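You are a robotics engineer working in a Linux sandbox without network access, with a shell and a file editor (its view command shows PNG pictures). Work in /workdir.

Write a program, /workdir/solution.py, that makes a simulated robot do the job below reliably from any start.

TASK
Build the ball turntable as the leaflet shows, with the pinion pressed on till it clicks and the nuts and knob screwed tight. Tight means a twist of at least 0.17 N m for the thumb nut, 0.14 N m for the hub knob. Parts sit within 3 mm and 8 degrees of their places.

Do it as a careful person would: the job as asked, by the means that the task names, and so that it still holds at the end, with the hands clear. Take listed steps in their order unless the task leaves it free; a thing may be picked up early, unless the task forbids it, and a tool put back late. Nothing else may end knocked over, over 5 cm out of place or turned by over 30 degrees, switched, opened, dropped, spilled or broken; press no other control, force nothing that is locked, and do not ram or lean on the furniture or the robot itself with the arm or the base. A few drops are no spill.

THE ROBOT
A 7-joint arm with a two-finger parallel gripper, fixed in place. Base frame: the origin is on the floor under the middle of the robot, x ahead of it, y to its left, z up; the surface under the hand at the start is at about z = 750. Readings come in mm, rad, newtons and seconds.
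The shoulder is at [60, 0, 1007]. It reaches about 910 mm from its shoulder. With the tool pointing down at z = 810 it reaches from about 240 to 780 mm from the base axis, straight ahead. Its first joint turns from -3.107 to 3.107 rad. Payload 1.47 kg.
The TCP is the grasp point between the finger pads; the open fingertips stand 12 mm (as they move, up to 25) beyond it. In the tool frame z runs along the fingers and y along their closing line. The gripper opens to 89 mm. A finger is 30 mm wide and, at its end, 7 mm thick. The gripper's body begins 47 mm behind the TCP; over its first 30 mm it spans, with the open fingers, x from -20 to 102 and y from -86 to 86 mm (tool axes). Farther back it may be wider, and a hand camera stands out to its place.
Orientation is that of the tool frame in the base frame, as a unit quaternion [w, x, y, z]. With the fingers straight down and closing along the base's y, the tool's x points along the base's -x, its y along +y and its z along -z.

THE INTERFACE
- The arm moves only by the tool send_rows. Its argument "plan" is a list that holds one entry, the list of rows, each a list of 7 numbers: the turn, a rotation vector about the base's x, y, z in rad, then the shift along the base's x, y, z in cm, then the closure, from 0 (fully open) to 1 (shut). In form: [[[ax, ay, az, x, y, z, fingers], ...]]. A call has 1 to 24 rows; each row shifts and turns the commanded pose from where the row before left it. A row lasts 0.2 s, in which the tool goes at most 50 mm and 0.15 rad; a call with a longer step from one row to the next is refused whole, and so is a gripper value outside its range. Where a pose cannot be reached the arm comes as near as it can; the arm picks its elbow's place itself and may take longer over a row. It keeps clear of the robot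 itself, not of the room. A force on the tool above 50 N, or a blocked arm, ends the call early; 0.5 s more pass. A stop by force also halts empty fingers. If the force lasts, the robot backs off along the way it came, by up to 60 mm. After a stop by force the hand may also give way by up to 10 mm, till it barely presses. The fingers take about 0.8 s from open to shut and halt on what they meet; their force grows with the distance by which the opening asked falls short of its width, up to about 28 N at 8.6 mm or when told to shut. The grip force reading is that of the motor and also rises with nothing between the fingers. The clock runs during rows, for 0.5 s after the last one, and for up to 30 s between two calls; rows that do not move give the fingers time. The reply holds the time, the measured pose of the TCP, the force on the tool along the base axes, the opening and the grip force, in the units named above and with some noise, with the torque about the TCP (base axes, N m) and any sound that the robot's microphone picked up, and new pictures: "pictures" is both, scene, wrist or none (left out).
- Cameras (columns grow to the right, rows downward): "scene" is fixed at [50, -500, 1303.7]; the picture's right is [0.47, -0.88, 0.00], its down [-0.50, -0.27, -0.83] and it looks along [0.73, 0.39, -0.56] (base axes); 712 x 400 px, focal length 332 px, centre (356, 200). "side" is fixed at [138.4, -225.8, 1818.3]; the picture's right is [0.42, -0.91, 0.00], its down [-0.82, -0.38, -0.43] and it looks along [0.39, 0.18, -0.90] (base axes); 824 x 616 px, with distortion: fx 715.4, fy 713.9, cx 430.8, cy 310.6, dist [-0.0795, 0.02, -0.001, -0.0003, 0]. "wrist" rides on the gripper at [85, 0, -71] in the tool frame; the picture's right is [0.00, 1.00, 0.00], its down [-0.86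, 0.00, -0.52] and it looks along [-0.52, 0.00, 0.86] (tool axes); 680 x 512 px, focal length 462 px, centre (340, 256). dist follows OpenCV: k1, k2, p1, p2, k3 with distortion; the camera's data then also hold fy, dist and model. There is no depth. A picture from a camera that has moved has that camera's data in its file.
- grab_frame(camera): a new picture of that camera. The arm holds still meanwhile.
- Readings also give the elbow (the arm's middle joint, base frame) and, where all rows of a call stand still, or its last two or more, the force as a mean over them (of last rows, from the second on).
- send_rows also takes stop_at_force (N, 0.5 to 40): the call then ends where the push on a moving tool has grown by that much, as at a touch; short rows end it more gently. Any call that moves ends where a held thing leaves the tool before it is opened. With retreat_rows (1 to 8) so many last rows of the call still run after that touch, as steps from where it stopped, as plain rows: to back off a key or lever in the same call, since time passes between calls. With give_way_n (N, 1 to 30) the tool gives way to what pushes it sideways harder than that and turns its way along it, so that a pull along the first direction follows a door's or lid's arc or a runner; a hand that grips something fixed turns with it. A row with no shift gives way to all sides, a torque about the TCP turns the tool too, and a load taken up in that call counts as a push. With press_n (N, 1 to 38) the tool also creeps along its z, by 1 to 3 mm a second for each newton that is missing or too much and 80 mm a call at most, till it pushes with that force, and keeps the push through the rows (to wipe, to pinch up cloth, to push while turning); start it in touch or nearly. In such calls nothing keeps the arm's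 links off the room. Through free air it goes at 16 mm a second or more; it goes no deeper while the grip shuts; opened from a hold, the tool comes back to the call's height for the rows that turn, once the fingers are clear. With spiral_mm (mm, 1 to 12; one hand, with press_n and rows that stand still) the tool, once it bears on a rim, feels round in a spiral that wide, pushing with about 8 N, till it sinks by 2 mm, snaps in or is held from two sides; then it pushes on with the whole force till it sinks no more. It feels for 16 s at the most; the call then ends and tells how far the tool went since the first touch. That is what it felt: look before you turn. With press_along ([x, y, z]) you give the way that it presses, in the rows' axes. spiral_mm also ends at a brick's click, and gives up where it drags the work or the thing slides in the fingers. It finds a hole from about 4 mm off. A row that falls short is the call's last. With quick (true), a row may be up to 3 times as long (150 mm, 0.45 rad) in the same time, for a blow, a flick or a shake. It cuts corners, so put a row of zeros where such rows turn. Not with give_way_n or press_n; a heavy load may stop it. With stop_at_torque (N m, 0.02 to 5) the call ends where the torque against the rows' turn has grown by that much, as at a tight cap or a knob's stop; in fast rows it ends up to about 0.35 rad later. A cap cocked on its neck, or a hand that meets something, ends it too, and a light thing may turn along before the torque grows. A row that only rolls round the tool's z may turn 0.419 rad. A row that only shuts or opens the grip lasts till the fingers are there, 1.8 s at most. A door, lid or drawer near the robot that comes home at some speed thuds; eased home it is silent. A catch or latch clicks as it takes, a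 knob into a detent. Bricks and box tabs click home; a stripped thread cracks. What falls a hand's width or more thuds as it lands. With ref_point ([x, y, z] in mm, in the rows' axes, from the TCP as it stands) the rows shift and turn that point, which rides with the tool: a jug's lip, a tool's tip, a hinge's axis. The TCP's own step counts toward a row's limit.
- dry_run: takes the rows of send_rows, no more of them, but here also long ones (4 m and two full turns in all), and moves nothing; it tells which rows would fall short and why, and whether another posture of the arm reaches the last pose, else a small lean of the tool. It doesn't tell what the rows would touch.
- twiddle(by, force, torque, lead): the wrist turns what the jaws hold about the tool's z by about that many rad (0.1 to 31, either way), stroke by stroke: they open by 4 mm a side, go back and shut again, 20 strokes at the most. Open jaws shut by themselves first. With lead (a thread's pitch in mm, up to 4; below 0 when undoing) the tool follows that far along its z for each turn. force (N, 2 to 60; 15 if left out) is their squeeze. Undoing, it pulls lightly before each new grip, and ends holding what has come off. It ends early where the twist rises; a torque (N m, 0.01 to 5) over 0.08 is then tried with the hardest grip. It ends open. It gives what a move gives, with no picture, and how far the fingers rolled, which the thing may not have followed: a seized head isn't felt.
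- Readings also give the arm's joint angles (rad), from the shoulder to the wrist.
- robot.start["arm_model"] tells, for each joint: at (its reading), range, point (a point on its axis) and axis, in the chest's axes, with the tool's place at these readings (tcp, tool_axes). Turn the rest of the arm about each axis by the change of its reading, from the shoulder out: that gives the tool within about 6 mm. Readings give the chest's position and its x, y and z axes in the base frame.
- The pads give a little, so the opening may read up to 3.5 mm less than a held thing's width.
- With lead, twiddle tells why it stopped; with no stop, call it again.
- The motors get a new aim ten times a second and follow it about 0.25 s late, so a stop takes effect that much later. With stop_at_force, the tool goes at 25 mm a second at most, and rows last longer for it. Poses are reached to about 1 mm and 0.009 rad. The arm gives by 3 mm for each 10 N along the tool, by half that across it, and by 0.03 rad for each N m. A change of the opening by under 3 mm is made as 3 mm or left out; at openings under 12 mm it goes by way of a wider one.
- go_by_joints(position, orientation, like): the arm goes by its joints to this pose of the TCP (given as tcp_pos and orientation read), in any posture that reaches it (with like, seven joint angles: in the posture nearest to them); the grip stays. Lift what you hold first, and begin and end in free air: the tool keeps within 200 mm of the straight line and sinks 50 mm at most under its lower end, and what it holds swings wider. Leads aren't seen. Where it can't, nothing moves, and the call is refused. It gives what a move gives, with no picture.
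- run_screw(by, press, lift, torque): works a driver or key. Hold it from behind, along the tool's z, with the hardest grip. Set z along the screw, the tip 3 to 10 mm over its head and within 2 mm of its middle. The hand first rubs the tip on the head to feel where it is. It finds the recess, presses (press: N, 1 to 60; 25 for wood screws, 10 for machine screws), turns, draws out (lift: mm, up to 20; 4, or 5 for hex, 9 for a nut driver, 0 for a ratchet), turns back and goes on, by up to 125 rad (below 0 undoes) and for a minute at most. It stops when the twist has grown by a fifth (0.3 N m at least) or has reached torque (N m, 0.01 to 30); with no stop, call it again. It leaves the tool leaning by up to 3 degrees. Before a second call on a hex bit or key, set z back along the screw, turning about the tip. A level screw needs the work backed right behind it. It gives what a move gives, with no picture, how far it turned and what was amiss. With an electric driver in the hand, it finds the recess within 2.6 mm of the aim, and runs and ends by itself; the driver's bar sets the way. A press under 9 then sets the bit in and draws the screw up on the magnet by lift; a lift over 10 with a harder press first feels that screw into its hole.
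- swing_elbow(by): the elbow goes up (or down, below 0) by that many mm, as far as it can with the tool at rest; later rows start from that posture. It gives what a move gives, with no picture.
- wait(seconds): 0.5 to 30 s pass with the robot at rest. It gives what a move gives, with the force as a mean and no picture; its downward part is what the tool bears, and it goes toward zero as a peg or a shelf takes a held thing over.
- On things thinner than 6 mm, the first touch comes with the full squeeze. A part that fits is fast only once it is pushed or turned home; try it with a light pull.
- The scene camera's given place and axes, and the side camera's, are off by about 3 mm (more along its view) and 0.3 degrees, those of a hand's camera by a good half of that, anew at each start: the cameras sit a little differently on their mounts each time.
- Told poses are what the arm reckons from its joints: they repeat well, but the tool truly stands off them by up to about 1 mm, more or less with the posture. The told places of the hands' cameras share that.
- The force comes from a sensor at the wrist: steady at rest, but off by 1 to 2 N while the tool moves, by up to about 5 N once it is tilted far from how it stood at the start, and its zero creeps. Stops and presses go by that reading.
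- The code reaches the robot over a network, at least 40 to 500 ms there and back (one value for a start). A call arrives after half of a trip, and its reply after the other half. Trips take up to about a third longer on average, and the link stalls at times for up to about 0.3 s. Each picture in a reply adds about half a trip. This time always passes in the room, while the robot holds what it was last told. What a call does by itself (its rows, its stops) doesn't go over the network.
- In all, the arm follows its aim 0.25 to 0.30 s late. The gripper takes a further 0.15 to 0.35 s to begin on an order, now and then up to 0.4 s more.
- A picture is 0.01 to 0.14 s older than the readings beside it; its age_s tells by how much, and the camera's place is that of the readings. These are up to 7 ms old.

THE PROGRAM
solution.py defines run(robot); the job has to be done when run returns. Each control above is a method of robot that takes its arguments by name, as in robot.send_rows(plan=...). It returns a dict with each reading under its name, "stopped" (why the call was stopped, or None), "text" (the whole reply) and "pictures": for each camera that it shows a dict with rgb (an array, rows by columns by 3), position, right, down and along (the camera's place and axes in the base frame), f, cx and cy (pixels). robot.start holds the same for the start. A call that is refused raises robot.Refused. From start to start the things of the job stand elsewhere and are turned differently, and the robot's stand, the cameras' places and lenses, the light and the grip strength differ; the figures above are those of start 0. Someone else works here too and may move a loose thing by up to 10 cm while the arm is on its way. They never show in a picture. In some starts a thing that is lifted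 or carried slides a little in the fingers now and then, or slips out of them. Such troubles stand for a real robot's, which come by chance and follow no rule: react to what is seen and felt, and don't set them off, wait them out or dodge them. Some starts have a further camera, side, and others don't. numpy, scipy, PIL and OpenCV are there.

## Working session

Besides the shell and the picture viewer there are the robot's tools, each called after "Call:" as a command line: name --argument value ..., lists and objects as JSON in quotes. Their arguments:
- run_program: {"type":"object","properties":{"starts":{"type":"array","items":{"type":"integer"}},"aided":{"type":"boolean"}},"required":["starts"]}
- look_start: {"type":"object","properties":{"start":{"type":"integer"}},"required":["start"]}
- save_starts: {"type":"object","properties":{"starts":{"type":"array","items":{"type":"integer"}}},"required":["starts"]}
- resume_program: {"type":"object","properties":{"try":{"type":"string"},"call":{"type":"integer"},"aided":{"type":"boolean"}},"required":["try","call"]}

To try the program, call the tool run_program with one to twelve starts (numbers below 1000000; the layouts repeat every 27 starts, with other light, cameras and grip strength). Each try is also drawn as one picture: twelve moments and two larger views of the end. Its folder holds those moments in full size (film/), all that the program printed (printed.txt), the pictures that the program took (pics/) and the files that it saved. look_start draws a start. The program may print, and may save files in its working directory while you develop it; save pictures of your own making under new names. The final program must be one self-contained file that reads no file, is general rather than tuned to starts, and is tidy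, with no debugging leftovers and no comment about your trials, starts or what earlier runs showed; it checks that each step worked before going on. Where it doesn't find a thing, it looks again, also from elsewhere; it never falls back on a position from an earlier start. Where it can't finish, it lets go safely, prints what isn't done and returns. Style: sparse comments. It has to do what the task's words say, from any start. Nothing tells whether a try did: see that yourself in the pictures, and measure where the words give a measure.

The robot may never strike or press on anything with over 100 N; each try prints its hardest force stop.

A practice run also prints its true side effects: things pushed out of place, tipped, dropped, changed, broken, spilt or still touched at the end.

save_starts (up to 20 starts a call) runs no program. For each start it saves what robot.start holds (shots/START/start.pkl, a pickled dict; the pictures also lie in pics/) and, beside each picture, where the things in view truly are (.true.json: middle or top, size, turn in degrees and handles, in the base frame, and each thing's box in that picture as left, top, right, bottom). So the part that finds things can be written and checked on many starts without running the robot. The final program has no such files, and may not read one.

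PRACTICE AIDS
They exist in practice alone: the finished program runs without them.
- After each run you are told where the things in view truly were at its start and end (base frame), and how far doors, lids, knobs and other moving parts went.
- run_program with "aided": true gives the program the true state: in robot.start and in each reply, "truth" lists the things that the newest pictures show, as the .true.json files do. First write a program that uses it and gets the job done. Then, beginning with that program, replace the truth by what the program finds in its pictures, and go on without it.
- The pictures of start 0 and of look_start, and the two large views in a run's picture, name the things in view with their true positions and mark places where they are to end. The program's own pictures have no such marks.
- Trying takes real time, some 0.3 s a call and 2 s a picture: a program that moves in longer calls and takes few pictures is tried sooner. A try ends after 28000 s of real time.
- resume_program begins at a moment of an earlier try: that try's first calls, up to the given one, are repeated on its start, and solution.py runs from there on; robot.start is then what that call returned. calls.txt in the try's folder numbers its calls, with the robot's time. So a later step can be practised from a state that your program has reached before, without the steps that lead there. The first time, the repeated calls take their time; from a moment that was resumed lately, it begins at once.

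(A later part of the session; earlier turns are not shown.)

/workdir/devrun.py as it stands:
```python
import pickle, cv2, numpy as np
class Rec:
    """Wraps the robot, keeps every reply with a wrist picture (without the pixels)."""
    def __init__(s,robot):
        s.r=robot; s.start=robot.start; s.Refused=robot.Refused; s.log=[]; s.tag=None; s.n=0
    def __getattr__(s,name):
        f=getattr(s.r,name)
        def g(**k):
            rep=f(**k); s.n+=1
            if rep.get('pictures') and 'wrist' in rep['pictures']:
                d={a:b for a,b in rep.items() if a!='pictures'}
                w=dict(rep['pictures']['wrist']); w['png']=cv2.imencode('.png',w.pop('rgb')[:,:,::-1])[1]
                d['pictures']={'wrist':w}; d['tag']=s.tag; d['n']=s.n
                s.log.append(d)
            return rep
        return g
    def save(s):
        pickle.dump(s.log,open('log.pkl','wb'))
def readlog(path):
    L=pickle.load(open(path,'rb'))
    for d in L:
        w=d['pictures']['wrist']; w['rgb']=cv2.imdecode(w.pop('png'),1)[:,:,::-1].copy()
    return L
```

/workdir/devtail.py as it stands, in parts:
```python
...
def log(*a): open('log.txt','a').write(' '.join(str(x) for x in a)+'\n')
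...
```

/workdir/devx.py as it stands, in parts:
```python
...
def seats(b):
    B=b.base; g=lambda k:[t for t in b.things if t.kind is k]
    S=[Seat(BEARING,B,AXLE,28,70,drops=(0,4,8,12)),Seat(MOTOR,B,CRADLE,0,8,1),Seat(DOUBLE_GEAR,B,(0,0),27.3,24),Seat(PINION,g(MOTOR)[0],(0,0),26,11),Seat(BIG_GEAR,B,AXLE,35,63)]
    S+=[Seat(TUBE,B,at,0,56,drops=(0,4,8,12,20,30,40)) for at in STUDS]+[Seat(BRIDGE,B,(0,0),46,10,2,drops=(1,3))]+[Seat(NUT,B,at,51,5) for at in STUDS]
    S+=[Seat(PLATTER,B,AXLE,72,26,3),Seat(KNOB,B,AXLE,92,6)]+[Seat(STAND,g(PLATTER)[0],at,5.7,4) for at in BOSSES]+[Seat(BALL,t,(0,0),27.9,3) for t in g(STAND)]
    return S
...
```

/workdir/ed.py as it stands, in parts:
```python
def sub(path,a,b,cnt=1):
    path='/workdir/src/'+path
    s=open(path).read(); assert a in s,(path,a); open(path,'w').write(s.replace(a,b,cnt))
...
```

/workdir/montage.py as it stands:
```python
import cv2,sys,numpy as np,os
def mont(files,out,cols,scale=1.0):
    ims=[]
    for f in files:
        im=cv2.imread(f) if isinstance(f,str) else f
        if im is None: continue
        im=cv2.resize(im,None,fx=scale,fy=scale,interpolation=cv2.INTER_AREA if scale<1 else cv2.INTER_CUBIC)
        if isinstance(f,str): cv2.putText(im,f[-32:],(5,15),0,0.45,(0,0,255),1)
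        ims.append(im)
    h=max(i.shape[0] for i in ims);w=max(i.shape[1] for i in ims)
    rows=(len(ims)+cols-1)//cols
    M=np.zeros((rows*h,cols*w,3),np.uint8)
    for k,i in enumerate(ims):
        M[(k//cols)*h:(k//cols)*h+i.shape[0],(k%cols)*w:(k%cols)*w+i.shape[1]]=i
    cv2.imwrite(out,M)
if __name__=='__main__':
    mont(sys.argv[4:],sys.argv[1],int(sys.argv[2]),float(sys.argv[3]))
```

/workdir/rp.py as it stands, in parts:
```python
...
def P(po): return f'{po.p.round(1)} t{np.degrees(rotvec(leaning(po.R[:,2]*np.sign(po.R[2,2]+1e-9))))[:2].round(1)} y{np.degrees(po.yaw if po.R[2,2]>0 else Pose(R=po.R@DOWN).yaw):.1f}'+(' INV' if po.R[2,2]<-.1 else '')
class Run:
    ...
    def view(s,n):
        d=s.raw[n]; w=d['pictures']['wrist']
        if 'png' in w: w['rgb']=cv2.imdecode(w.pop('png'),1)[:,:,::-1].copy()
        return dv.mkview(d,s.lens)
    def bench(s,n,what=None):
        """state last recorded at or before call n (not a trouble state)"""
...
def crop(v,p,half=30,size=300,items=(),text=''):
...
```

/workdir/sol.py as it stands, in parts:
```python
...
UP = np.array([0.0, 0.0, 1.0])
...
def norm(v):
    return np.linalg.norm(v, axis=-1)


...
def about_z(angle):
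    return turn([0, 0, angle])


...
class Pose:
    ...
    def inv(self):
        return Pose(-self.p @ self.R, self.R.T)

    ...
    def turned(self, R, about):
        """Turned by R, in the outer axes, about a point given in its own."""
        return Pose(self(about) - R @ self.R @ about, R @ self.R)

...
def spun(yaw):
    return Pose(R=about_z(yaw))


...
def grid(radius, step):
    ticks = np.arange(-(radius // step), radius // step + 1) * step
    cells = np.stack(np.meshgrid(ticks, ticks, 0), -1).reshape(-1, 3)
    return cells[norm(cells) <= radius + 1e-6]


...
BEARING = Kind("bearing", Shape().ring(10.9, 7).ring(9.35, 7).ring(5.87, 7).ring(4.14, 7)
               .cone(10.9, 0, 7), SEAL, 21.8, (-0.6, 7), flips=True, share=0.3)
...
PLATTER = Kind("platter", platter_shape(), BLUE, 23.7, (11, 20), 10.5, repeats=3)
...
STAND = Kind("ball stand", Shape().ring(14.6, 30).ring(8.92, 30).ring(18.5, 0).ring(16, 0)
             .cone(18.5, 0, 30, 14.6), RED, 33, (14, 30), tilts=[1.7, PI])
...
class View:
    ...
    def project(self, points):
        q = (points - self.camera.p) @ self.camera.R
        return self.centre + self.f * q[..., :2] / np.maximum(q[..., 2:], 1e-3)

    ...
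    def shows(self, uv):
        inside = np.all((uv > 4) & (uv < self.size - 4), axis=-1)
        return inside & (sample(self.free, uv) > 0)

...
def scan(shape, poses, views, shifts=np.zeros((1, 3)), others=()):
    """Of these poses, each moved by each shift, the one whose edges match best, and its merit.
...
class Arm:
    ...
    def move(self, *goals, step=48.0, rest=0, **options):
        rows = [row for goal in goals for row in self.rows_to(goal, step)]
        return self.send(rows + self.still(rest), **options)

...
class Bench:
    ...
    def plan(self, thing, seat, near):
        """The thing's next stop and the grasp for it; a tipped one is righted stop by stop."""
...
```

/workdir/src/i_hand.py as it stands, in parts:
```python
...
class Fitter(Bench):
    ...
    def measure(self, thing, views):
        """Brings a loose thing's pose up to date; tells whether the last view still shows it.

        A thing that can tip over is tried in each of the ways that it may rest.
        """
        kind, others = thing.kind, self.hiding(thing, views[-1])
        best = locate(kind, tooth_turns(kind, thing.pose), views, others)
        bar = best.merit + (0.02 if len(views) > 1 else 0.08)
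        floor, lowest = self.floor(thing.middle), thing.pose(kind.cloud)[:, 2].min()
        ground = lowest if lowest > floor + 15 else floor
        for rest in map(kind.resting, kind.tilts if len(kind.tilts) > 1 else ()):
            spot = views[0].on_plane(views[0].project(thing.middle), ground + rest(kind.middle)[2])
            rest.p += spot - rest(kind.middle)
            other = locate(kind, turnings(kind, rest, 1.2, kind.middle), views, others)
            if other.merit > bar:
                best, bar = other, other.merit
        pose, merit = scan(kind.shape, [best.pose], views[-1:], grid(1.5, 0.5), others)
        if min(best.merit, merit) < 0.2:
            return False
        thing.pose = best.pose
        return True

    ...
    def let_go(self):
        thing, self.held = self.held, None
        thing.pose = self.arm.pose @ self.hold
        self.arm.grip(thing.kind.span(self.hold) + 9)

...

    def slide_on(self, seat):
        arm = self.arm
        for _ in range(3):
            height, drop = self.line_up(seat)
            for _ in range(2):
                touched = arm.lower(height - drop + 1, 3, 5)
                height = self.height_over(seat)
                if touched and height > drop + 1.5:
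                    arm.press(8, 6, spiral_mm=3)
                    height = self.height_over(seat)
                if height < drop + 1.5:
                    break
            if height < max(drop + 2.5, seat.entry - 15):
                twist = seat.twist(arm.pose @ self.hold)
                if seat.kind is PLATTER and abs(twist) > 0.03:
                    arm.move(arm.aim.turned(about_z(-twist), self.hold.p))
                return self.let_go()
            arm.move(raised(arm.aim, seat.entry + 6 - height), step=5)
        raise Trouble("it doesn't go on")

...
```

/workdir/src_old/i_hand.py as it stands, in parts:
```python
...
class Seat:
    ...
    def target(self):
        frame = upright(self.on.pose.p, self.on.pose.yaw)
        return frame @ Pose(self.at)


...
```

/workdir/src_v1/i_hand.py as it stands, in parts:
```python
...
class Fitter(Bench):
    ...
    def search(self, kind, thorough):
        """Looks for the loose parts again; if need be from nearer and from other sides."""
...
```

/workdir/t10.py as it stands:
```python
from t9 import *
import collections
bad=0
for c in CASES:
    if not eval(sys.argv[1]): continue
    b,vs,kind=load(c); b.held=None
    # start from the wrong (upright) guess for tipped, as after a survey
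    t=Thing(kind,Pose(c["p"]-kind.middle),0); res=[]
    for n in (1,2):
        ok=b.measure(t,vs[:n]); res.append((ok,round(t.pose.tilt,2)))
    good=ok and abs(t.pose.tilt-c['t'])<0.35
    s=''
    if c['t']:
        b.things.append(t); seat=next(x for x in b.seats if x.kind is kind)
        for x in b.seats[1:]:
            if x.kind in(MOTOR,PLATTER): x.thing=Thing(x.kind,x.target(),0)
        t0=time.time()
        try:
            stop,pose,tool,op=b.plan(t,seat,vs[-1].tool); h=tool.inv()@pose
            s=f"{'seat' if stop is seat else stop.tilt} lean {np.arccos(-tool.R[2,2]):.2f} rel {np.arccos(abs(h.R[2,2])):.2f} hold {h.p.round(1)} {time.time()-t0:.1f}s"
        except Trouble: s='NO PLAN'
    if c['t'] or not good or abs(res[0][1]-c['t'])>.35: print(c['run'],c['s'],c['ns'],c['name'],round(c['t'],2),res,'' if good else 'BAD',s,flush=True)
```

```bash
cd /workdir && cat > e.py <<'EOF'
from ed import *
sub('i_hand.py',"""        pose, merit = scan(kind.shape, [best.pose], views[-1:], grid(1.5, 0.5), others)
        if min(best.merit, merit) < 0.2:
""","""        _, latest = scan(kind.shape, [best.pose], views[-1:], grid(1.5, 0.5), others)
        if min(best.merit, latest) < 0.2:
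""")
EOF
python3 e.py && sh mk.sh && awk '/== ball stand/{n++} n>=1' runs/028_start128/log.txt | grep -v -E "^    (plan|meas)" | cut -c1-170 | awk '/== ball$/{exit} {print}' | grep -E "==|lined|height|press|at_seat|follow|TROUBLE|stop_at=5|hold" | head -90
```

```text
1679 sol.py
== ball stand
    hold [-3.2  0.1 39.1] sup 0.62 n 142 world [ 676.5 -382.2  780.2] t[ 0.2 -0.1] y0.0
    hold [-3.   0.2 39.1] sup 0.77 n 142 world [ 677.3 -109.7  858.5] t[ 0.1 -0.4] y45.3
    follow platter [ 630.  -109.9  839.9] t[ 0.  -0.1] y-0.2 sup 0.74 n 98
    lined up, height 6.2 drop 0 tool [ 671.8 -111.4  890.7] t[  2.7 -10.8] y-165.7 INV
  #282  3 stop_at=5  t=1054 [ 671.6 -111.7  886.3] F [-0.1 -0.5 -0.3] gap 32.3 STOP row 3: force 
    hold [-3.2  0.1 39.2] sup 0.80 n 142 world [ 676.3 -110.7  847.7] t[-0.1  0.2] y44.8
    height 2.1
  #284  6 press_n=8 spiral_=3  t=1067 [ 671.8 -107.3  882.8] F [-1.6 -0.5  2.1] gap 32.3 STOP row 6: it sank and bears again, or is held from two sides the tool went sinc
    hold [-4.4  0.1 39.7] sup 0.73 n 142 world [ 675.4 -106.1  843. ] t[-0.  2.] y44.0
    height -2.6
    at_seat ball stand [ 0.2  2.4 11.3] [ 676.5 -107.6  856.9] t[ 0. -0.] y-0.2 m 0.34
    at_seat ball stand [-0.5  4.3  0.4] [ 675.8 -105.7  846. ] t[0.5 0.3] y-0.0 m 0.70
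TROUBLE in fit_part it doesn't sit right
    at_seat ball stand [-0.9  4.2  0.6] [ 675.4 -105.8  846.2] t[0.4 0.4] y-0.0 m 0.69
    hold [ 1.1  0.  39.7] sup 0.62 n 144 world [ 675.7 -105.2  870.8] t[-0.3 -0.9] y0.1
    hold [ 1.   0.1 39.9] sup 0.81 n 143 world [ 675.4 -110.1  859.6] t[ 0.  -0.5] y29.8
    follow platter [ 629.5 -110.2  839.9] t[ 0.  -0.1] y0.2 sup 0.59 n 150
    lined up, height 6.6 drop 0 tool [ 675.7 -109.6  892.1] t[-0.6  1.5] y-164.5 INV
  #305  3 stop_at=5  t=1126 [ 675.9 -109.5  888.9] F [ 0.1 -0.6  0.6] gap 32.3 STOP row 3: force 
    hold [ 0.7  0.2 40.1] sup 0.77 n 145 world [ 675.6 -109.8  848.8] t[-0.2  0.1] y30.1
    height 3.2
  #307  6 press_n=8 spiral_=3  t=1133 [ 676.1 -105.6  883.7] F [ 0.  -0.5  1.2] gap 32.3 STOP row 6: it sank and bears again, or is held from two sides the tool went sinc
    hold [-0.1  0.1 40.4] sup 0.73 n 147 world [ 675.3 -106.1  843.4] t[-0.2  1.1] y30.1
    height -2.2
    at_seat ball stand [0.3 3.7 8.3] [ 676.1 -106.3  853.9] t[ 1.8 -0.7] y0.2 m 0.35
    at_seat ball stand [-0.3  4.6  0.7] [ 675.5 -105.4  846.2] t[0.8 0.4] y0.3 m 0.69
TROUBLE in fit_part it doesn't sit right
    at_seat ball stand [-0.1  4.   6. ] [ 675.7 -106.   851.5] t[ 1.4 -0.8] y0.3 m 0.53
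    hold [ 0.6  0.  40.1] sup 0.72 n 145 world [ 675.6 -104.3  870.4] t[-0.7  1.7] y0.6
    hold [ 1.   0.  39.9] sup 0.81 n 144 world [ 675.1 -108.9  860.6] t[ 0.1 -0.4] y165.2
    follow platter [ 629.4 -110.2  839.7] t[ 0.  -0.1] y0.1 sup 0.60 n 146
    lined up, height 7.5 drop 0 tool [ 676.8 -109.9  892.9] t[-0.9  2.5] y-164.9 INV
  #329  3 stop_at=5  t=1197 [ 676.8 -109.5  890.6] F [ 0.2 -0.3  0.4] gap 31.9 STOP row 3: force 
    hold [ 0.7  0.  42.1] sup 0.76 n 147 world [ 675.7 -109.9  848.6] t[-0.2  0.8] y165.4
    height 3.1
  #331  6 press_n=8 spiral_=3  t=1216 [ 674.9 -109.9  885.9] F [10.5  0.4  5.2] gap 31.9  the tool went since the first touch=[-2.3, 0.0, -4.5]
    hold [ 0.1 -0.  42.3] sup 0.73 n 151 world [ 674.  -110.4  843.6] t[-0.4  0.2] y165.0
    height -1.9
    at_seat ball stand [-1.4  0.6  0.1] [ 674.4 -109.5  845.5] t[-0.   0.2] y-0.0 m 0.70
== ball stand
    hold [ 0.   0.1 39.7] sup 0.65 n 143 world [ 608.5 -382.3  780.1] t[ 0.5 -1. ] y0.2
TROUBLE in check_grip it slipped out of the fingers
    at_seat ball stand [0.  2.3 6.6] [606.2 -67.9 852. ] t[ 0.  -0.1] y0.1 m 0.00
    hold [-1.1  0.  40. ] sup 0.73 n 148 world [ 610.2 -383.4  780.7] t[ 1.  -0.2] y0.2
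TROUBLE in check_grip it slipped out of the fingers
    at_seat ball stand [0.6 0.7 8.2] [606.8 -69.4 853.6] t[ 0. -0.] y0.1 m 0.00
    hold [-5.9  0.1 39.2] sup 0.68 n 145 world [ 769.5 -379.6  780.7] t[-0.2 -0.1] y0.8
    hold [-5.6  0.1 39.1] sup 0.72 n 144 world [607.2 -70.6 860.1] t[ 0.1 -0.1] y-0.3
    follow platter [ 629.4 -109.7  839.3] t[ 0. -0.] y0.6 sup 0.84 n 145
    lined up, height 7.4 drop 0 tool [597.4 -65.2 890.7] t[-11.3 -19.8] y150.0 INV
  #382  3 stop_at=5  t=1405 [597.7 -64.9 883.4] F [-0.1 -0.1  1. ] gap 32.3  
    hold [-5.8  0.1 39.1] sup 0.70 n 145 world [606.2 -69.7 845. ] t[ 0. -0.] y0.7
    height -0.0
    at_seat ball stand [0.7 0.  1.4] [606.6 -69.8 846.5] t[ 0.1 -0.1] y0.5 m 0.71
== ball stand
    hold [-2.3  0.1 40.9] sup 0.60 n 141 world [ 611.5 -385.   780.2] t[ 0.2 -0.6] y-0.2
    hold [-2.4  0.  41.3] sup 0.77 n 145 world [ 607.7 -150.2  858.9] t[ 0.7 -0.3] y60.6
    follow platter [ 629.6 -110.1  839.6] t[-0. -0.] y0.6 sup 0.80 n 69
    lined up, height 7.3 drop 0 tool [ 608.7 -147.6  893.8] t[-1.1  0.4] y-119.5 INV
  #401  3 stop_at=5  t=1442 [ 608.5 -147.6  886.3] F [ 0.2 -0.2  0.2] gap 31.5  
    hold [-2.7  0.1 41.5] sup 0.64 n 146 world [ 606.9 -150.7  845. ] t[-0. -0.] y60.7
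    height -0.3
    at_seat ball stand [0.6 0.8 1.1] [ 607.5 -149.6  846.4] t[-0.1  0.1] y0.5 m 0.69
```

```bash
cd /workdir && cat > v.py <<'EOF'
import glob,re,collections
import numpy as np
np.set_printoptions(suppress=True,precision=1,linewidth=200)
for d in sorted(glob.glob('runs/02[3-8]_start*')):
    try: L=open(d+'/log.txt').read().split('\n')
    except: continue
    cur=None
    for i,l in enumerate(L):
        if l.startswith('=='): cur=l[3:]
        if 'spiral' in l:
            hb=[x for x in L[i-3:i] if 'height' in x][-1].split()[-1]
            ha=[x for x in L[i:i+5] if 'height' in x]
            seat=[x for x in L[i:i+25] if 'at_seat' in x]
            print(d[5:],cur,'h',hb,'->',ha[0].split()[-1] if ha else None,l[l.find('STOP'):][:130] if 'STOP' in l else '', re.search(r'\[.*?\]',seat[0]).group(0) if seat else '')
EOF
python3 v.py; grep -h "at_seat ball stand" runs/02[78]_start*/log.txt | python3 -c "
import sys,re,numpy as np
a=np.array([[float(x) for x in re.search(r'\[(.*?)\]',l).group(1).split()] for l in sys.stdin]); print(len(a)); r=np.hypot(a[:,0],a[:,1]); print(np.percentile(r,[10,50,75,90,95,100]).round(2), np.percentile(a[:,2],[0,10,50,90,100]))"
```

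```text
024_start100 bearing h 64.1 -> -0.8 STOP row 6: it sank and bears again, or is held from two sides the tool went since the first touch=[-1.5, -0.5, -64.6] [-0.5 -0.4 -0.8]
024_start100 big gear h 57.3 -> -0.0 STOP row 6: it sank and bears again, or is held from two sides the tool went since the first touch=[-1.3, -0.5, -57.6] [-0.1 -0.7 -0.5]
024_start100 platter h 20.0 -> -0.2 STOP row 6: it sank and bears again, or is held from two sides the tool went since the first touch=[-0.9, -0.4, -20.3] [-0.4 -0.8 -0.9]
024_start102 spacer tube h 56.2 -> -0.1 STOP row 6: it sank and bears again, or is held from two sides the tool went since the first touch=[-1.5, -0.4, -0.7] [-0.5 -0.2  0.6]
024_start103 bearing h 63.0 -> -1.2 STOP row 6: it sank and bears again, or is held from two sides the tool went since the first touch=[-0.9, -0.1, -0.3] [ 0.1  0.1 -0.7]
024_start103 platter h 19.5 -> -1.1 STOP row 6: it sank and bears again, or is held from two sides the tool went since the first touch=[-1.7, -1.4, -20.9] [-0.3 -0.7 -1.5]
024_start104 bearing h 64.4 -> -0.2 STOP row 6: it sank and bears again, or is held from two sides the tool went since the first touch=[-1.1, -0.3, 0.0] [-0.6 -0.4 -0.4]
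024_start104 spacer tube h 21.7 -> -0.1 STOP row 6: it sank and bears again, or is held from two sides the tool went since the first touch=[-1.2, -0.4, 0.1] [-0.9  0.1  0.4]
024_start104 platter h 19.4 -> -0.1 STOP row 6: it sank and bears again, or is held from two sides the tool went since the first touch=[-1.0, -0.4, 0.0] [-0.8 -0.1 -0.8]
024_start105 bearing h 68.1 -> -2.6 STOP row 6: it sank and bears again, or is held from two sides the tool went since the first touch=[-3.3, -0.9, -70.8] [-0.2 -0.9 -0.7]
024_start105 motor h 7.8 -> 1.3 STOP row 6: it sank and bears again, or is held from two sides the tool went since the first touch=[-2.5, -4.0, -6.6] [-0.2  0.7 -2.1]
024_start105 double gear h 22.7 -> -2.4 STOP row 6: it sank and bears again, or is held from two sides the tool went since the first touch=[-3.5, 0.2, -25.0] [-0.8 -1.7 -3. ]
024_start105 pinion h 6.6 -> 4.6  [0.4 1.4 2.3]
024_start105 pinion h 4.7 -> -1.2 STOP row 6: it sank and bears again, or is held from two sides the tool went since the first touch=[1.9, 3.4, -5.6] [0.4 1.4 2.3]
024_start105 big gear h 61.8 -> -1.6 STOP row 6: it sank and bears again, or is held from two sides the tool went since the first touch=[-3.0, -0.9, -63.1] [-0.5 -2.1 -2.1]
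024_start105 spacer tube h 53.0 -> -4.0 STOP row 6: it sank and bears again, or is held from two sides the tool went since the first touch=[-4.0, -1.3, -56.8] [-1.5 -0.2 60.1]
024_start105 spacer tube h 53.7 -> -6.6 STOP row 6: it sank and bears again, or is held from two sides the tool went since the first touch=[-3.9, -2.8, -60.3] [-0.4 -0.4 -0.3]
024_start105 spacer tube h 54.4 -> -2.6 STOP row 6: it sank and bears again, or is held from two sides the tool went since the first touch=[-3.1, -2.0, -56.9] [-0.5 -0.3 61.2]
024_start105 spacer tube h 54.7 -> 50.0  [-0.6  0.6  0.7]
024_start105 spacer tube h 49.6 -> 36.6 STOP row 6: it sank and bears again, or is held from two sides the tool went since the first touch=[-1.7, -0.5, -6.1] [-0.6  0.6  0.7]
024_start108 bearing h 64.2 -> -0.8 STOP row 6: it sank and bears again, or is held from two sides the tool went since the first touch=[-0.6, 0.1, -1.0] [-0.2  0.3 -0.4]
024_start109 bearing h 64.3 -> -0.4 STOP row 6: it sank and bears again, or is held from two sides the tool went since the first touch=[-1.3, 0.0, -64.6] [-0.   0.1 -0. ]
024_start109 spacer tube h 57.7 -> 0.7 STOP row 6: it sank and bears again, or is held from two sides the tool went since the first touch=[-1.4, -0.3, -0.2] [-1.4 -0.2 -0.8]
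024_start109 platter h 20.3 -> -0.1 STOP row 6: it sank and bears again, or is held from two sides the tool went since the first touch=[-1.1, -0.5, -10.0] [-0.7 -0.6 -0.7]
024_start111 pinion h 9.4 -> 0.2 STOP row 6: it sank and bears again, or is held from two sides the tool went since the first touch=[-1.8, -2.5, -9.9] [-1.  -1.3 -0.6]
024_start111 big gear h 58.2 -> 0.9 STOP row 6: it sank and bears again, or is held from two sides the tool went since the first touch=[0.5, -1.8, -57.6] [ 0.  -0.1  0.3]
027_start113 bearing h 64.1 -> -0.4 STOP row 6: it sank and bears again, or is held from two sides the tool went since the first touch=[-1.1, -0.2, -0.2] [-0.3  0.3  0.1]
027_start113 double gear h 24.0 -> 0.6 STOP row 6: it sank and bears again, or is held from two sides the tool went since the first touch=[-0.8, -0.2, 0.0] [-0.  -0.   0.2]
027_start113 spacer tube h 55.7 -> -0.1 STOP row 6: it sank and bears again, or is held from two sides the tool went since the first touch=[-1.2, 0.0, -0.1] [-0.9 -0.  -0.3]
027_start113 platter h 19.5 -> -0.4 STOP row 6: it sank and bears again, or is held from two sides the tool went since the first touch=[-0.8, 0.3, -0.1] [-0.8 -0.2 -0.8]
027_start114 bearing h 64.0 -> -0.4 STOP row 6: it sank and bears again, or is held from two sides the tool went since the first touch=[-0.9, 0.0, 0.0] [-0.3  0.2  0.2]
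027_start114 platter h 19.4 -> -0.4 STOP row 6: it sank and bears again, or is held from two sides the tool went since the first touch=[-1.2, -0.4, -0.2] [-0.6 -0.3 -1. ]
027_start116 bearing h 64.4 -> -0.7 STOP row 6: it sank and bears again, or is held from two sides the tool went since the first touch=[-0.9, -0.5, -64.7] [ 0.1  0.  -0.6]
027_start117 bearing h 64.4 -> -0.5 STOP row 6: it sank and bears again, or is held from two sides the tool went since the first touch=[-1.1, -1.3, -64.8] [ 0.2 -0.1  0. ]
027_start117 spacer tube h 56.5 -> -0.8 STOP row 6: it sank and bears again, or is held from two sides the tool went since the first touch=[-1.1, -0.5, -0.3] [-1.3 -0.  -1. ]
027_start119 bearing h 63.2 -> -0.5 STOP row 6: it sank and bears again, or is held from two sides the tool went since the first touch=[-0.8, -0.1, -0.3] [-0.2 -0.1 -0.2]
027_start119 pinion h 9.5 -> 0.6 STOP row 6: it sank and bears again, or is held from two sides the tool went since the first touch=[-3.0, -0.8, 0.9] [-1.1  0.1 -0.4]
027_start121 big gear h 57.6 -> 0.2 STOP row 6: it sank and bears again, or is held from two sides the tool went since the first touch=[-0.9, 0.2, -57.1] [ 0.1 -0.1  0.2]
027_start122 bearing h 64.2 -> -0.5 STOP row 6: it sank and bears again, or is held from two sides the tool went since the first touch=[-1.3, -0.7, -64.6] [-0.3  0.2 -0.2]
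027_start123 bearing h 63.8 -> -0.6 STOP row 6: it sank and bears again, or is held from two sides the tool went since the first touch=[-0.8, -2.2, -64.9] [ 0.2 -1.  -0.7]
027_start123 big gear h 57.2 -> 0.1 STOP row 6: it sank and bears again, or is held from two sides the tool went since the first touch=[-1.1, -0.2, 0.0] [-0.7 -1.6 -0.9]
027_start123 spacer tube h 9.3 -> -0.1 STOP row 6: it sank and bears again, or is held from two sides the tool went since the first touch=[-1.0, 0.1, -0.2] [-0.1 -1.3 -1.2]
027_start123 platter h 20.4 -> 0.3 STOP row 6: it sank and bears again, or is held from two sides the tool went since the first touch=[-1.3, -1.1, -20.7] [-0.2 -1.6 -0.9]
027_start123 ball stand h 2.0 -> -2.2  [-0.6  0.2 -0.3]
028_start124 bearing h 2.2 -> 2.1 STOP row 6: it sank and bears again, or is held from two sides the tool went since the first touch=[-0.5, 0.2, 0.0] [0.4 0.3 0.6]
028_start125 bearing h 64.4 -> 0.0 STOP row 6: it sank and bears again, or is held from two sides the tool went since the first touch=[-0.6, -0.4, -64.1] [0.  0.  0.4]
028_start125 big gear h 57.1 -> 0.2 STOP row 6: it sank and bears again, or is held from two sides the tool went since the first touch=[-0.9, -0.2, 0.0] [-0.3  0.2 -0.1]
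028_start126 bearing h 63.7 -> -0.1 STOP row 6: it sank and bears again, or is held from two sides the tool went since the first touch=[-1.0, -0.2, 0.0] [-0.3  0.1  0.2]
028_start126 pinion h 9.1 -> 0.5 STOP row 6: it sank and bears again, or is held from two sides the tool went since the first touch=[-2.1, 1.2, 0.4] [-0.5  0.9  0.4]
028_start126 spacer tube h 23.7 -> -0.3 STOP row 6: it sank and bears again, or is held from two sides the tool went since the first touch=[0.1, 0.4, -1.0] [-0.7  0.2  0.3]
028_start127 bridge h 5.4 -> 0.8 STOP row 6: it sank and bears again, or is held from two sides the tool went since the first touch=[0.3, 0.3, -0.2] [0.2 0.6 0.3]
028_start128 double gear h 24.3 -> 0.4 STOP row 6: it sank and bears again, or is held from two sides the tool went since the first touch=[-1.0, -0.4, -0.2] [-0.4  0.2  0.5]
028_start128 big gear h 57.9 -> 0.3 STOP row 6: it sank and bears again, or is held from two sides the tool went since the first touch=[-1.0, -0.2, 0.0] [-0.5 -0.7 -0.3]
028_start128 ball stand h 2.1 -> -2.6 STOP row 6: it sank and bears again, or is held from two sides the tool went since the first touch=[0.0, 4.0, 0.1] [ 0.2  2.4 11.3]
028_start128 ball stand h 3.2 -> -2.2 STOP row 6: it sank and bears again, or is held from two sides the tool went since the first touch=[0.0, 4.1, -5.0] [0.3 3.7 8.3]
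028_start128 ball stand h 3.1 -> -1.9  [-1.4  0.6  0.1]
028_start129 spacer tube h 9.2 -> 2.9 STOP row 6: it sank and bears again, or is held from two sides the tool went since the first touch=[0.8, 0.8, -0.4] [-0.3 -0.5 -0.2]
028_start129 spacer tube h 2.9 -> 2.9 STOP row 6: it sank and bears again, or is held from two sides the tool went since the first touch=[-1.1, -0.7, 0.0] [-0.3 -0.5 -0.2]
028_start131 bearing h 63.9 -> -0.0 STOP row 6: it sank and bears again, or is held from two sides the tool went since the first touch=[-0.8, -0.3, -0.1] [-0.3  0.2  0.9]
028_start132 platter h 20.3 -> -0.5 STOP row 6: it sank and bears again, or is held from two sides the tool went since the first touch=[-0.9, -1.1, -20.6] [-0.5 -0.5 -0.5]
028_start134 big gear h 57.9 -> 0.3 STOP row 6: it sank and bears again, or is held from two sides the tool went since the first touch=[-0.9, 1.5, -57.7] [-0.3  1.4  1.3]
028_start134 platter h 20.3 -> -0.3 STOP row 6: it sank and bears again, or is held from two sides the tool went since the first touch=[-1.3, 1.2, -20.7] [-1.1  0.1 -0.5]
028_start135 bearing h 64.4 -> -0.4 STOP row 6: it sank and bears again, or is held from two sides the tool went since the first touch=[-1.0, -0.1, -0.4] [-0.2 -0.3  0.3]
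79
[0.31 0.71 1.04 1.65 3.74 4.61] [-1.2  -0.02  0.4   1.44 11.3 ]
```

```bash
cd /workdir && cat > v.py <<'EOF'
from rp import *
r=Run('028',128)
b=r.bench(281); pl=[t for t in b.things if t.kind is PLATTER][0]; print(P(pl.pose))
ims=[]
for n in sorted(r.raw):
    if 279<=n<=345:
        v=r.view(n)
        if not v.shows(v.project(pl.pose.p[None]))[0] and norm(v.tool.p[:2]-pl.pose.p[:2])>120: continue
        ms=[scan(PLATTER.shape,[pl.pose@spun(np.radians(a))],[v],grid(1,0.5))[1] for a in range(-8,9)]
        print(n,np.argmax(ms)-8,np.array(ms)[::2])
        if n in (281,289,290,304,311,312,328,336,337): ims.append(crop(v,pl.pose.p+UP*8,75,420,[(PLATTER.shape,pl.pose)],str(n)))
mont(ims,'pics/x.png',3)
EOF
python3 v.py
```

```text
[ 630.  -109.9  839.9] t[ 0.  -0.1] y-0.2
279 1 [0.27 0.28 0.27 0.29 0.3  0.27 0.26 0.22 0.23]
283 -1 [0.2  0.23 0.21 0.25 0.24 0.22 0.22 0.23 0.23]
285 5 [0.19 0.22 0.22 0.21 0.24 0.22 0.25 0.24 0.21]
288 4 [0.25 0.26 0.26 0.29 0.3  0.31 0.33 0.31 0.32]
289 5 [0.22 0.25 0.28 0.31 0.36 0.38 0.41 0.4  0.37]Traceback (most recent call last):
  File "/workdir/v.py", line 11, in <module>
    if n in (281,289,290,304,311,312,328,336,337): ims.append(crop(v,pl.pose.p+UP*8,75,420,[(PLATTER.shape,pl.pose)],str(n)))
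                                                              ~~~~^^^^^^^^^^^^^^^^^^^^^^^^^^^^^^^^^^^^^^^^^^^^^^^^^^^^^^^^^^
  File "/workdir/rp.py", line 38, in crop
    Pn,_=v.visible(sh,po)
         ~~~~~~~~~^^^^^^^
TypeError: View.visible() missing 1 required positional argument: 'others'
```

```bash
cd /workdir && sed -i 's/Pn,_=v.visible(sh,po)/Pn,_=v.visible(sh,po,())/' rp.py && python3 v.py
```

```text
[ 630.  -109.9  839.9] t[ 0.  -0.1] y-0.2
279 1 [0.27 0.28 0.27 0.29 0.3  0.27 0.26 0.22 0.23]
283 -1 [0.2  0.23 0.21 0.25 0.24 0.22 0.22 0.23 0.23]
285 5 [0.19 0.22 0.22 0.21 0.24 0.22 0.25 0.24 0.21]
288 4 [0.25 0.26 0.26 0.29 0.3  0.31 0.33 0.31 0.32]
289 5 [0.22 0.25 0.28 0.31 0.36 0.38 0.41 0.4  0.37]
290 4 [0.23 0.24 0.25 0.28 0.31 0.31 0.33 0.3  0.3 ]
291 5 [0.19 0.24 0.27 0.29 0.34 0.36 0.4  0.4  0.36]
293 4 [0.16 0.18 0.18 0.21 0.25 0.27 0.28 0.28 0.24]
294 5 [0.24 0.26 0.29 0.3  0.35 0.36 0.39 0.4  0.38]
295 2 [0.26 0.27 0.28 0.32 0.33 0.36 0.35 0.34 0.31]
300 5 [0.18 0.19 0.17 0.18 0.17 0.2  0.21 0.23 0.2 ]
301 1 [0.2  0.23 0.23 0.2  0.22 0.22 0.23 0.22 0.2 ]
306 2 [0.18 0.21 0.22 0.21 0.24 0.25 0.22 0.21 0.19]
308 -1 [0.18 0.19 0.2  0.19 0.2  0.18 0.17 0.19 0.2 ]
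311 5 [0.25 0.27 0.28 0.29 0.3  0.32 0.31 0.33 0.32]
312 5 [0.23 0.24 0.27 0.3  0.35 0.38 0.41 0.41 0.36]
313 4 [0.21 0.23 0.23 0.26 0.28 0.29 0.32 0.3  0.28]
314 5 [0.21 0.26 0.27 0.3  0.34 0.37 0.42 0.41 0.37]
316 4 [0.16 0.19 0.19 0.22 0.24 0.28 0.29 0.27 0.24]
317 4 [0.24 0.26 0.29 0.31 0.34 0.37 0.42 0.39 0.38]
318 4 [0.16 0.15 0.15 0.18 0.21 0.24 0.26 0.24 0.21]
323 6 [0.13 0.13 0.13 0.15 0.17 0.19 0.22 0.27 0.25]
325 6 [0.21 0.25 0.23 0.21 0.23 0.22 0.25 0.26 0.26]
330 3 [0.19 0.2  0.21 0.2  0.22 0.23 0.22 0.21 0.19]
332 -4 [0.23 0.25 0.26 0.24 0.2  0.23 0.25 0.23 0.21]
335 -1 [0.29 0.3  0.35 0.36 0.36 0.35 0.35 0.35 0.33]
336 0 [0.27 0.31 0.35 0.38 0.41 0.4  0.37 0.34 0.32]
```

View /workdir/pics/x.png

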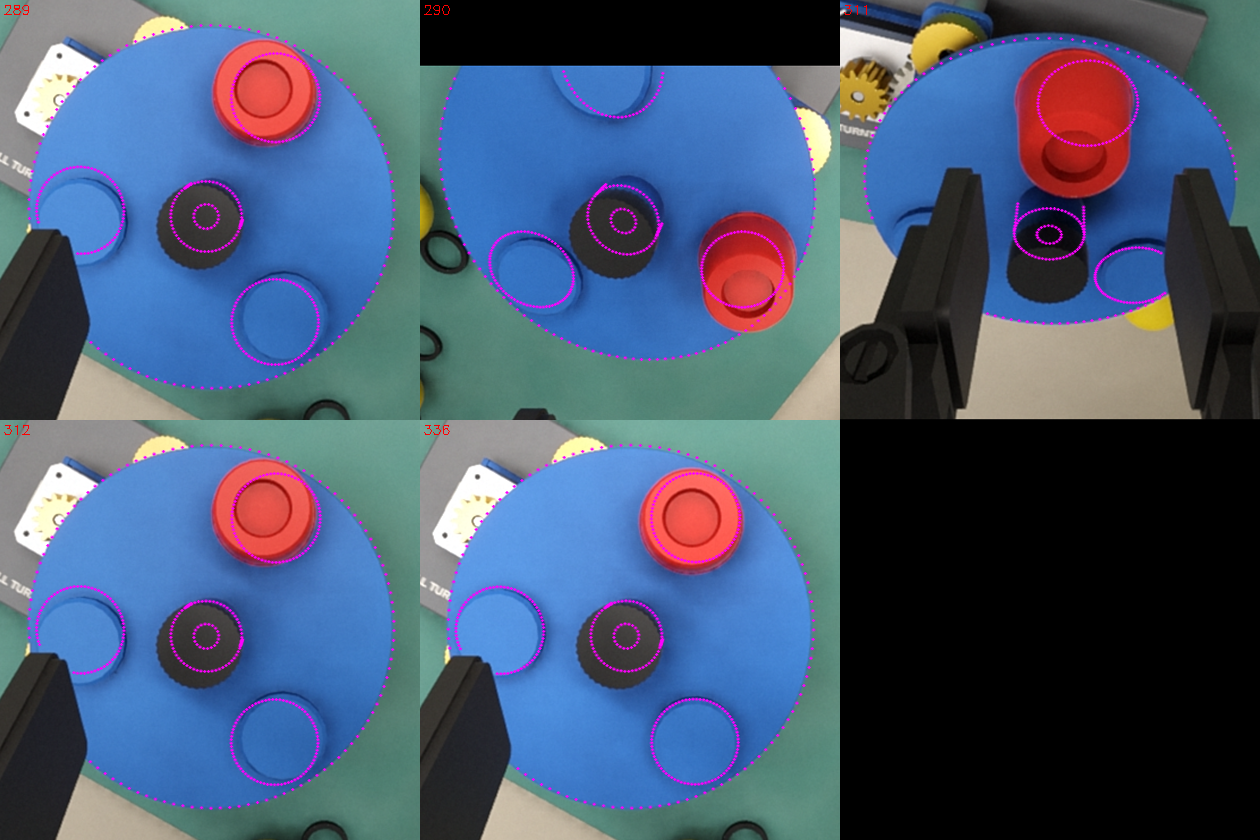

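```bash
cd /workdir && cat > e.py <<'EOF'
from ed import *
sub('i_hand.py',"""                twist = seat.twist(arm.pose @ self.hold)
                if seat.kind is PLATTER and abs(twist) > 0.03:
                    arm.move(arm.aim.turned(about_z(-twist), self.hold.p))
                return self.let_go()
""","""                self.square_up(seat)
                return self.let_go()
""")
sub('i_hand.py',"""    def slide_on(self, seat):
""","""    def square_up(self, seat):
        \"\"\"The platter turns freely; the part in the hand takes it back to its place.\"\"\"
        arm, pose = self.arm, self.arm.pose @ self.hold
        axle, twist = pose.p, seat.twist(pose)
        if seat.kind is STAND:
            axle = seat.on.thing.pose.p
            twist = np.cross(seat.target().p - axle, pose.p - axle)[2] / norm(seat.at[:2]) ** 2
        if seat.kind in (PLATTER, STAND) and abs(twist) > 0.03:
            arm.move(arm.aim.turned(about_z(-twist), arm.pose.inv()(axle)), step=2)

    def slide_on(self, seat):
""")
EOF
python3 e.py && sh mk.sh && python3 t10.py "c['t']>0" 2>&1 | cut -c1-170; cat > v.py <<'EOF'
from rp import *
import time
r=Run('028',130)
b=r.bench(20,'measure'); t=[t for t in b.things if t.kind is BEARING][0]; print(P(t.pose))
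t0=time.time(); stop,pose,tool,op=b.plan(t,b.seats[1],r.view(20).tool); print(P(tool),op,time.time()-t0)
EOF
python3 v.py
```

```text
1687 sol.py
021 0 [34, 35] thumb nut 3.14 [(True, np.float64(3.08)), (True, np.float64(3.11))]  1.5707963267948966 lean 0.47 rel 0.50 hold [ 1.9  0.  17.9] 1.8s
021 0 [65, 66] ball stand 1.7 [(True, np.float64(1.7)), (True, np.float64(1.7))]  0 lean 0.65 rel 1.10 hold [-11.3   0.   33.8] 1.0s
021 4 [20, 22] thumb nut 3.14 [(True, np.float64(3.14)), (True, np.float64(3.14))]  1.5707963267948966 lean 0.50 rel 0.50 hold [ 1.2  0.  16.6] 3.5s
021 4 [49, 50] knob 3.14 [(True, np.float64(2.84)), (True, np.float64(2.83))]  1.5707963267948966 lean 0.18 rel 0.50 hold [-5.4  0.  15.4] 3.1s
021 5 [20, 22] thumb nut 1.57 [(True, np.float64(1.59)), (True, np.float64(1.57))]  0 lean 0.53 rel 1.10 hold [-8.  -0.  29.5] 0.4s
021 5 [47, 50] knob 3.14 [(True, np.float64(3.14)), (True, np.float64(3.14))]  1.5707963267948966 lean 0.50 rel 0.50 hold [-5.4  0.  15.4] 4.3s
021 5 [62, 64] pinion 1.57 [(True, np.float64(1.57)), (True, np.float64(1.57))]  0 lean 0.62 rel 0.95 hold [-8.5  0.  27.3] 1.0s
021 5 [92, 93] ball stand 1.7 [(True, np.float64(1.7)), (True, np.float64(1.7))]  0 lean 1.05 rel 0.65 hold [ 2.5  0.  36.1] 1.7s
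021 5 [106, 109] ball stand 1.7 [(True, np.float64(1.71)), (True, np.float64(1.7))]  0 lean 0.60 rel 1.10 hold [-12.5   0.   31.3] 1.5s
021 5 [150, 151] spacer tube 1.57 [(True, np.float64(1.59)), (True, np.float64(1.59))]  seat lean 0.45 rel 1.10 hold [-29.4   0.   40.4] 2.7s
021 11 [53, 54] knob 0.86 [(True, np.float64(0.0)), (True, np.float64(0.77))]  0 lean 0.17 rel 0.60 hold [ 8.8 -0.  29.5] 1.0s
019 35 [323, 324] knob 0.86 [(True, np.float64(0.0)), (True, np.float64(0.8))]  0 lean 0.26 rel 0.60 hold [-3.9  0.  31.1] 1.2s
/workdir/t10.py:20: RuntimeWarning: invalid value encountered in arccos
  s=f"{'seat' if stop is seat else stop.tilt} lean {np.arccos(-tool.R[2,2]):.2f} rel {np.arccos(abs(h.R[2,2])):.2f} hold {h.p.round(1)} {time.time()-t0:.1f}s"
019 62 [272, 273] knob 0.86 [(True, np.float64(0.0)), (True, np.float64(0.76))]  0 lean 0.76 rel nan hold [ 0.   0.  32.3] 0.5s
019 62 [300, 301] knob 0.86 [(True, np.float64(0.0)), (True, np.float64(0.77))]  0 lean 0.23 rel 0.60 hold [-3.9  0.  31.1] 1.1s
019 35 [440, 441] knob 0.86 [(True, np.float64(0.05)), (True, np.float64(0.81))]  0 lean 0.43 rel 0.40 hold [-3.3 -0.  31.7] 1.2s
020 89 [143, 144] spacer tube 1.57 [(True, np.float64(1.57)), (True, np.float64(1.57))]  seat lean 0.47 rel 1.10 hold [20.4  0.  40.4] 1.0s
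020 89 [156, 157] spacer tube 1.57 [(True, np.float64(1.59)), (True, np.float64(1.59))]  seat lean 1.05 rel 0.50 hold [ 6.8  0.  54.4] 21.1s
019 35 [130, 134] spacer tube 1.57 [(True, np.float64(1.49)), (True, np.float64(1.51))]  seat lean 0.53 rel 1.10 hold [20.4  0.  40.4] 1.0s
019 35 [146, 147] spacer tube 1.57 [(True, np.float64(1.57)), (True, np.float64(1.61))]  seat lean 1.04 rel 0.50 hold [ 6.8  0.  54.4] 24.4s
019 62 [120, 125] spacer tube 1.57 [(True, np.float64(1.5)), (True, np.float64(1.57))]  seat lean 0.47 rel 1.10 hold [20.4  0.  40.4] 1.0s
019 62 [137, 138] spacer tube 1.57 [(True, np.float64(1.57)), (True, np.float64(1.57))]  seat lean 1.07 rel 0.50 hold [ 6.8 -0.  54.4] 18.6s
[539.5 -90.7 767.3] t[-0.  0.] y0.1
[539.5 -90.7 795.2] t[-0.  0.] y90.1 INV 39.8 5.52837347984314
```

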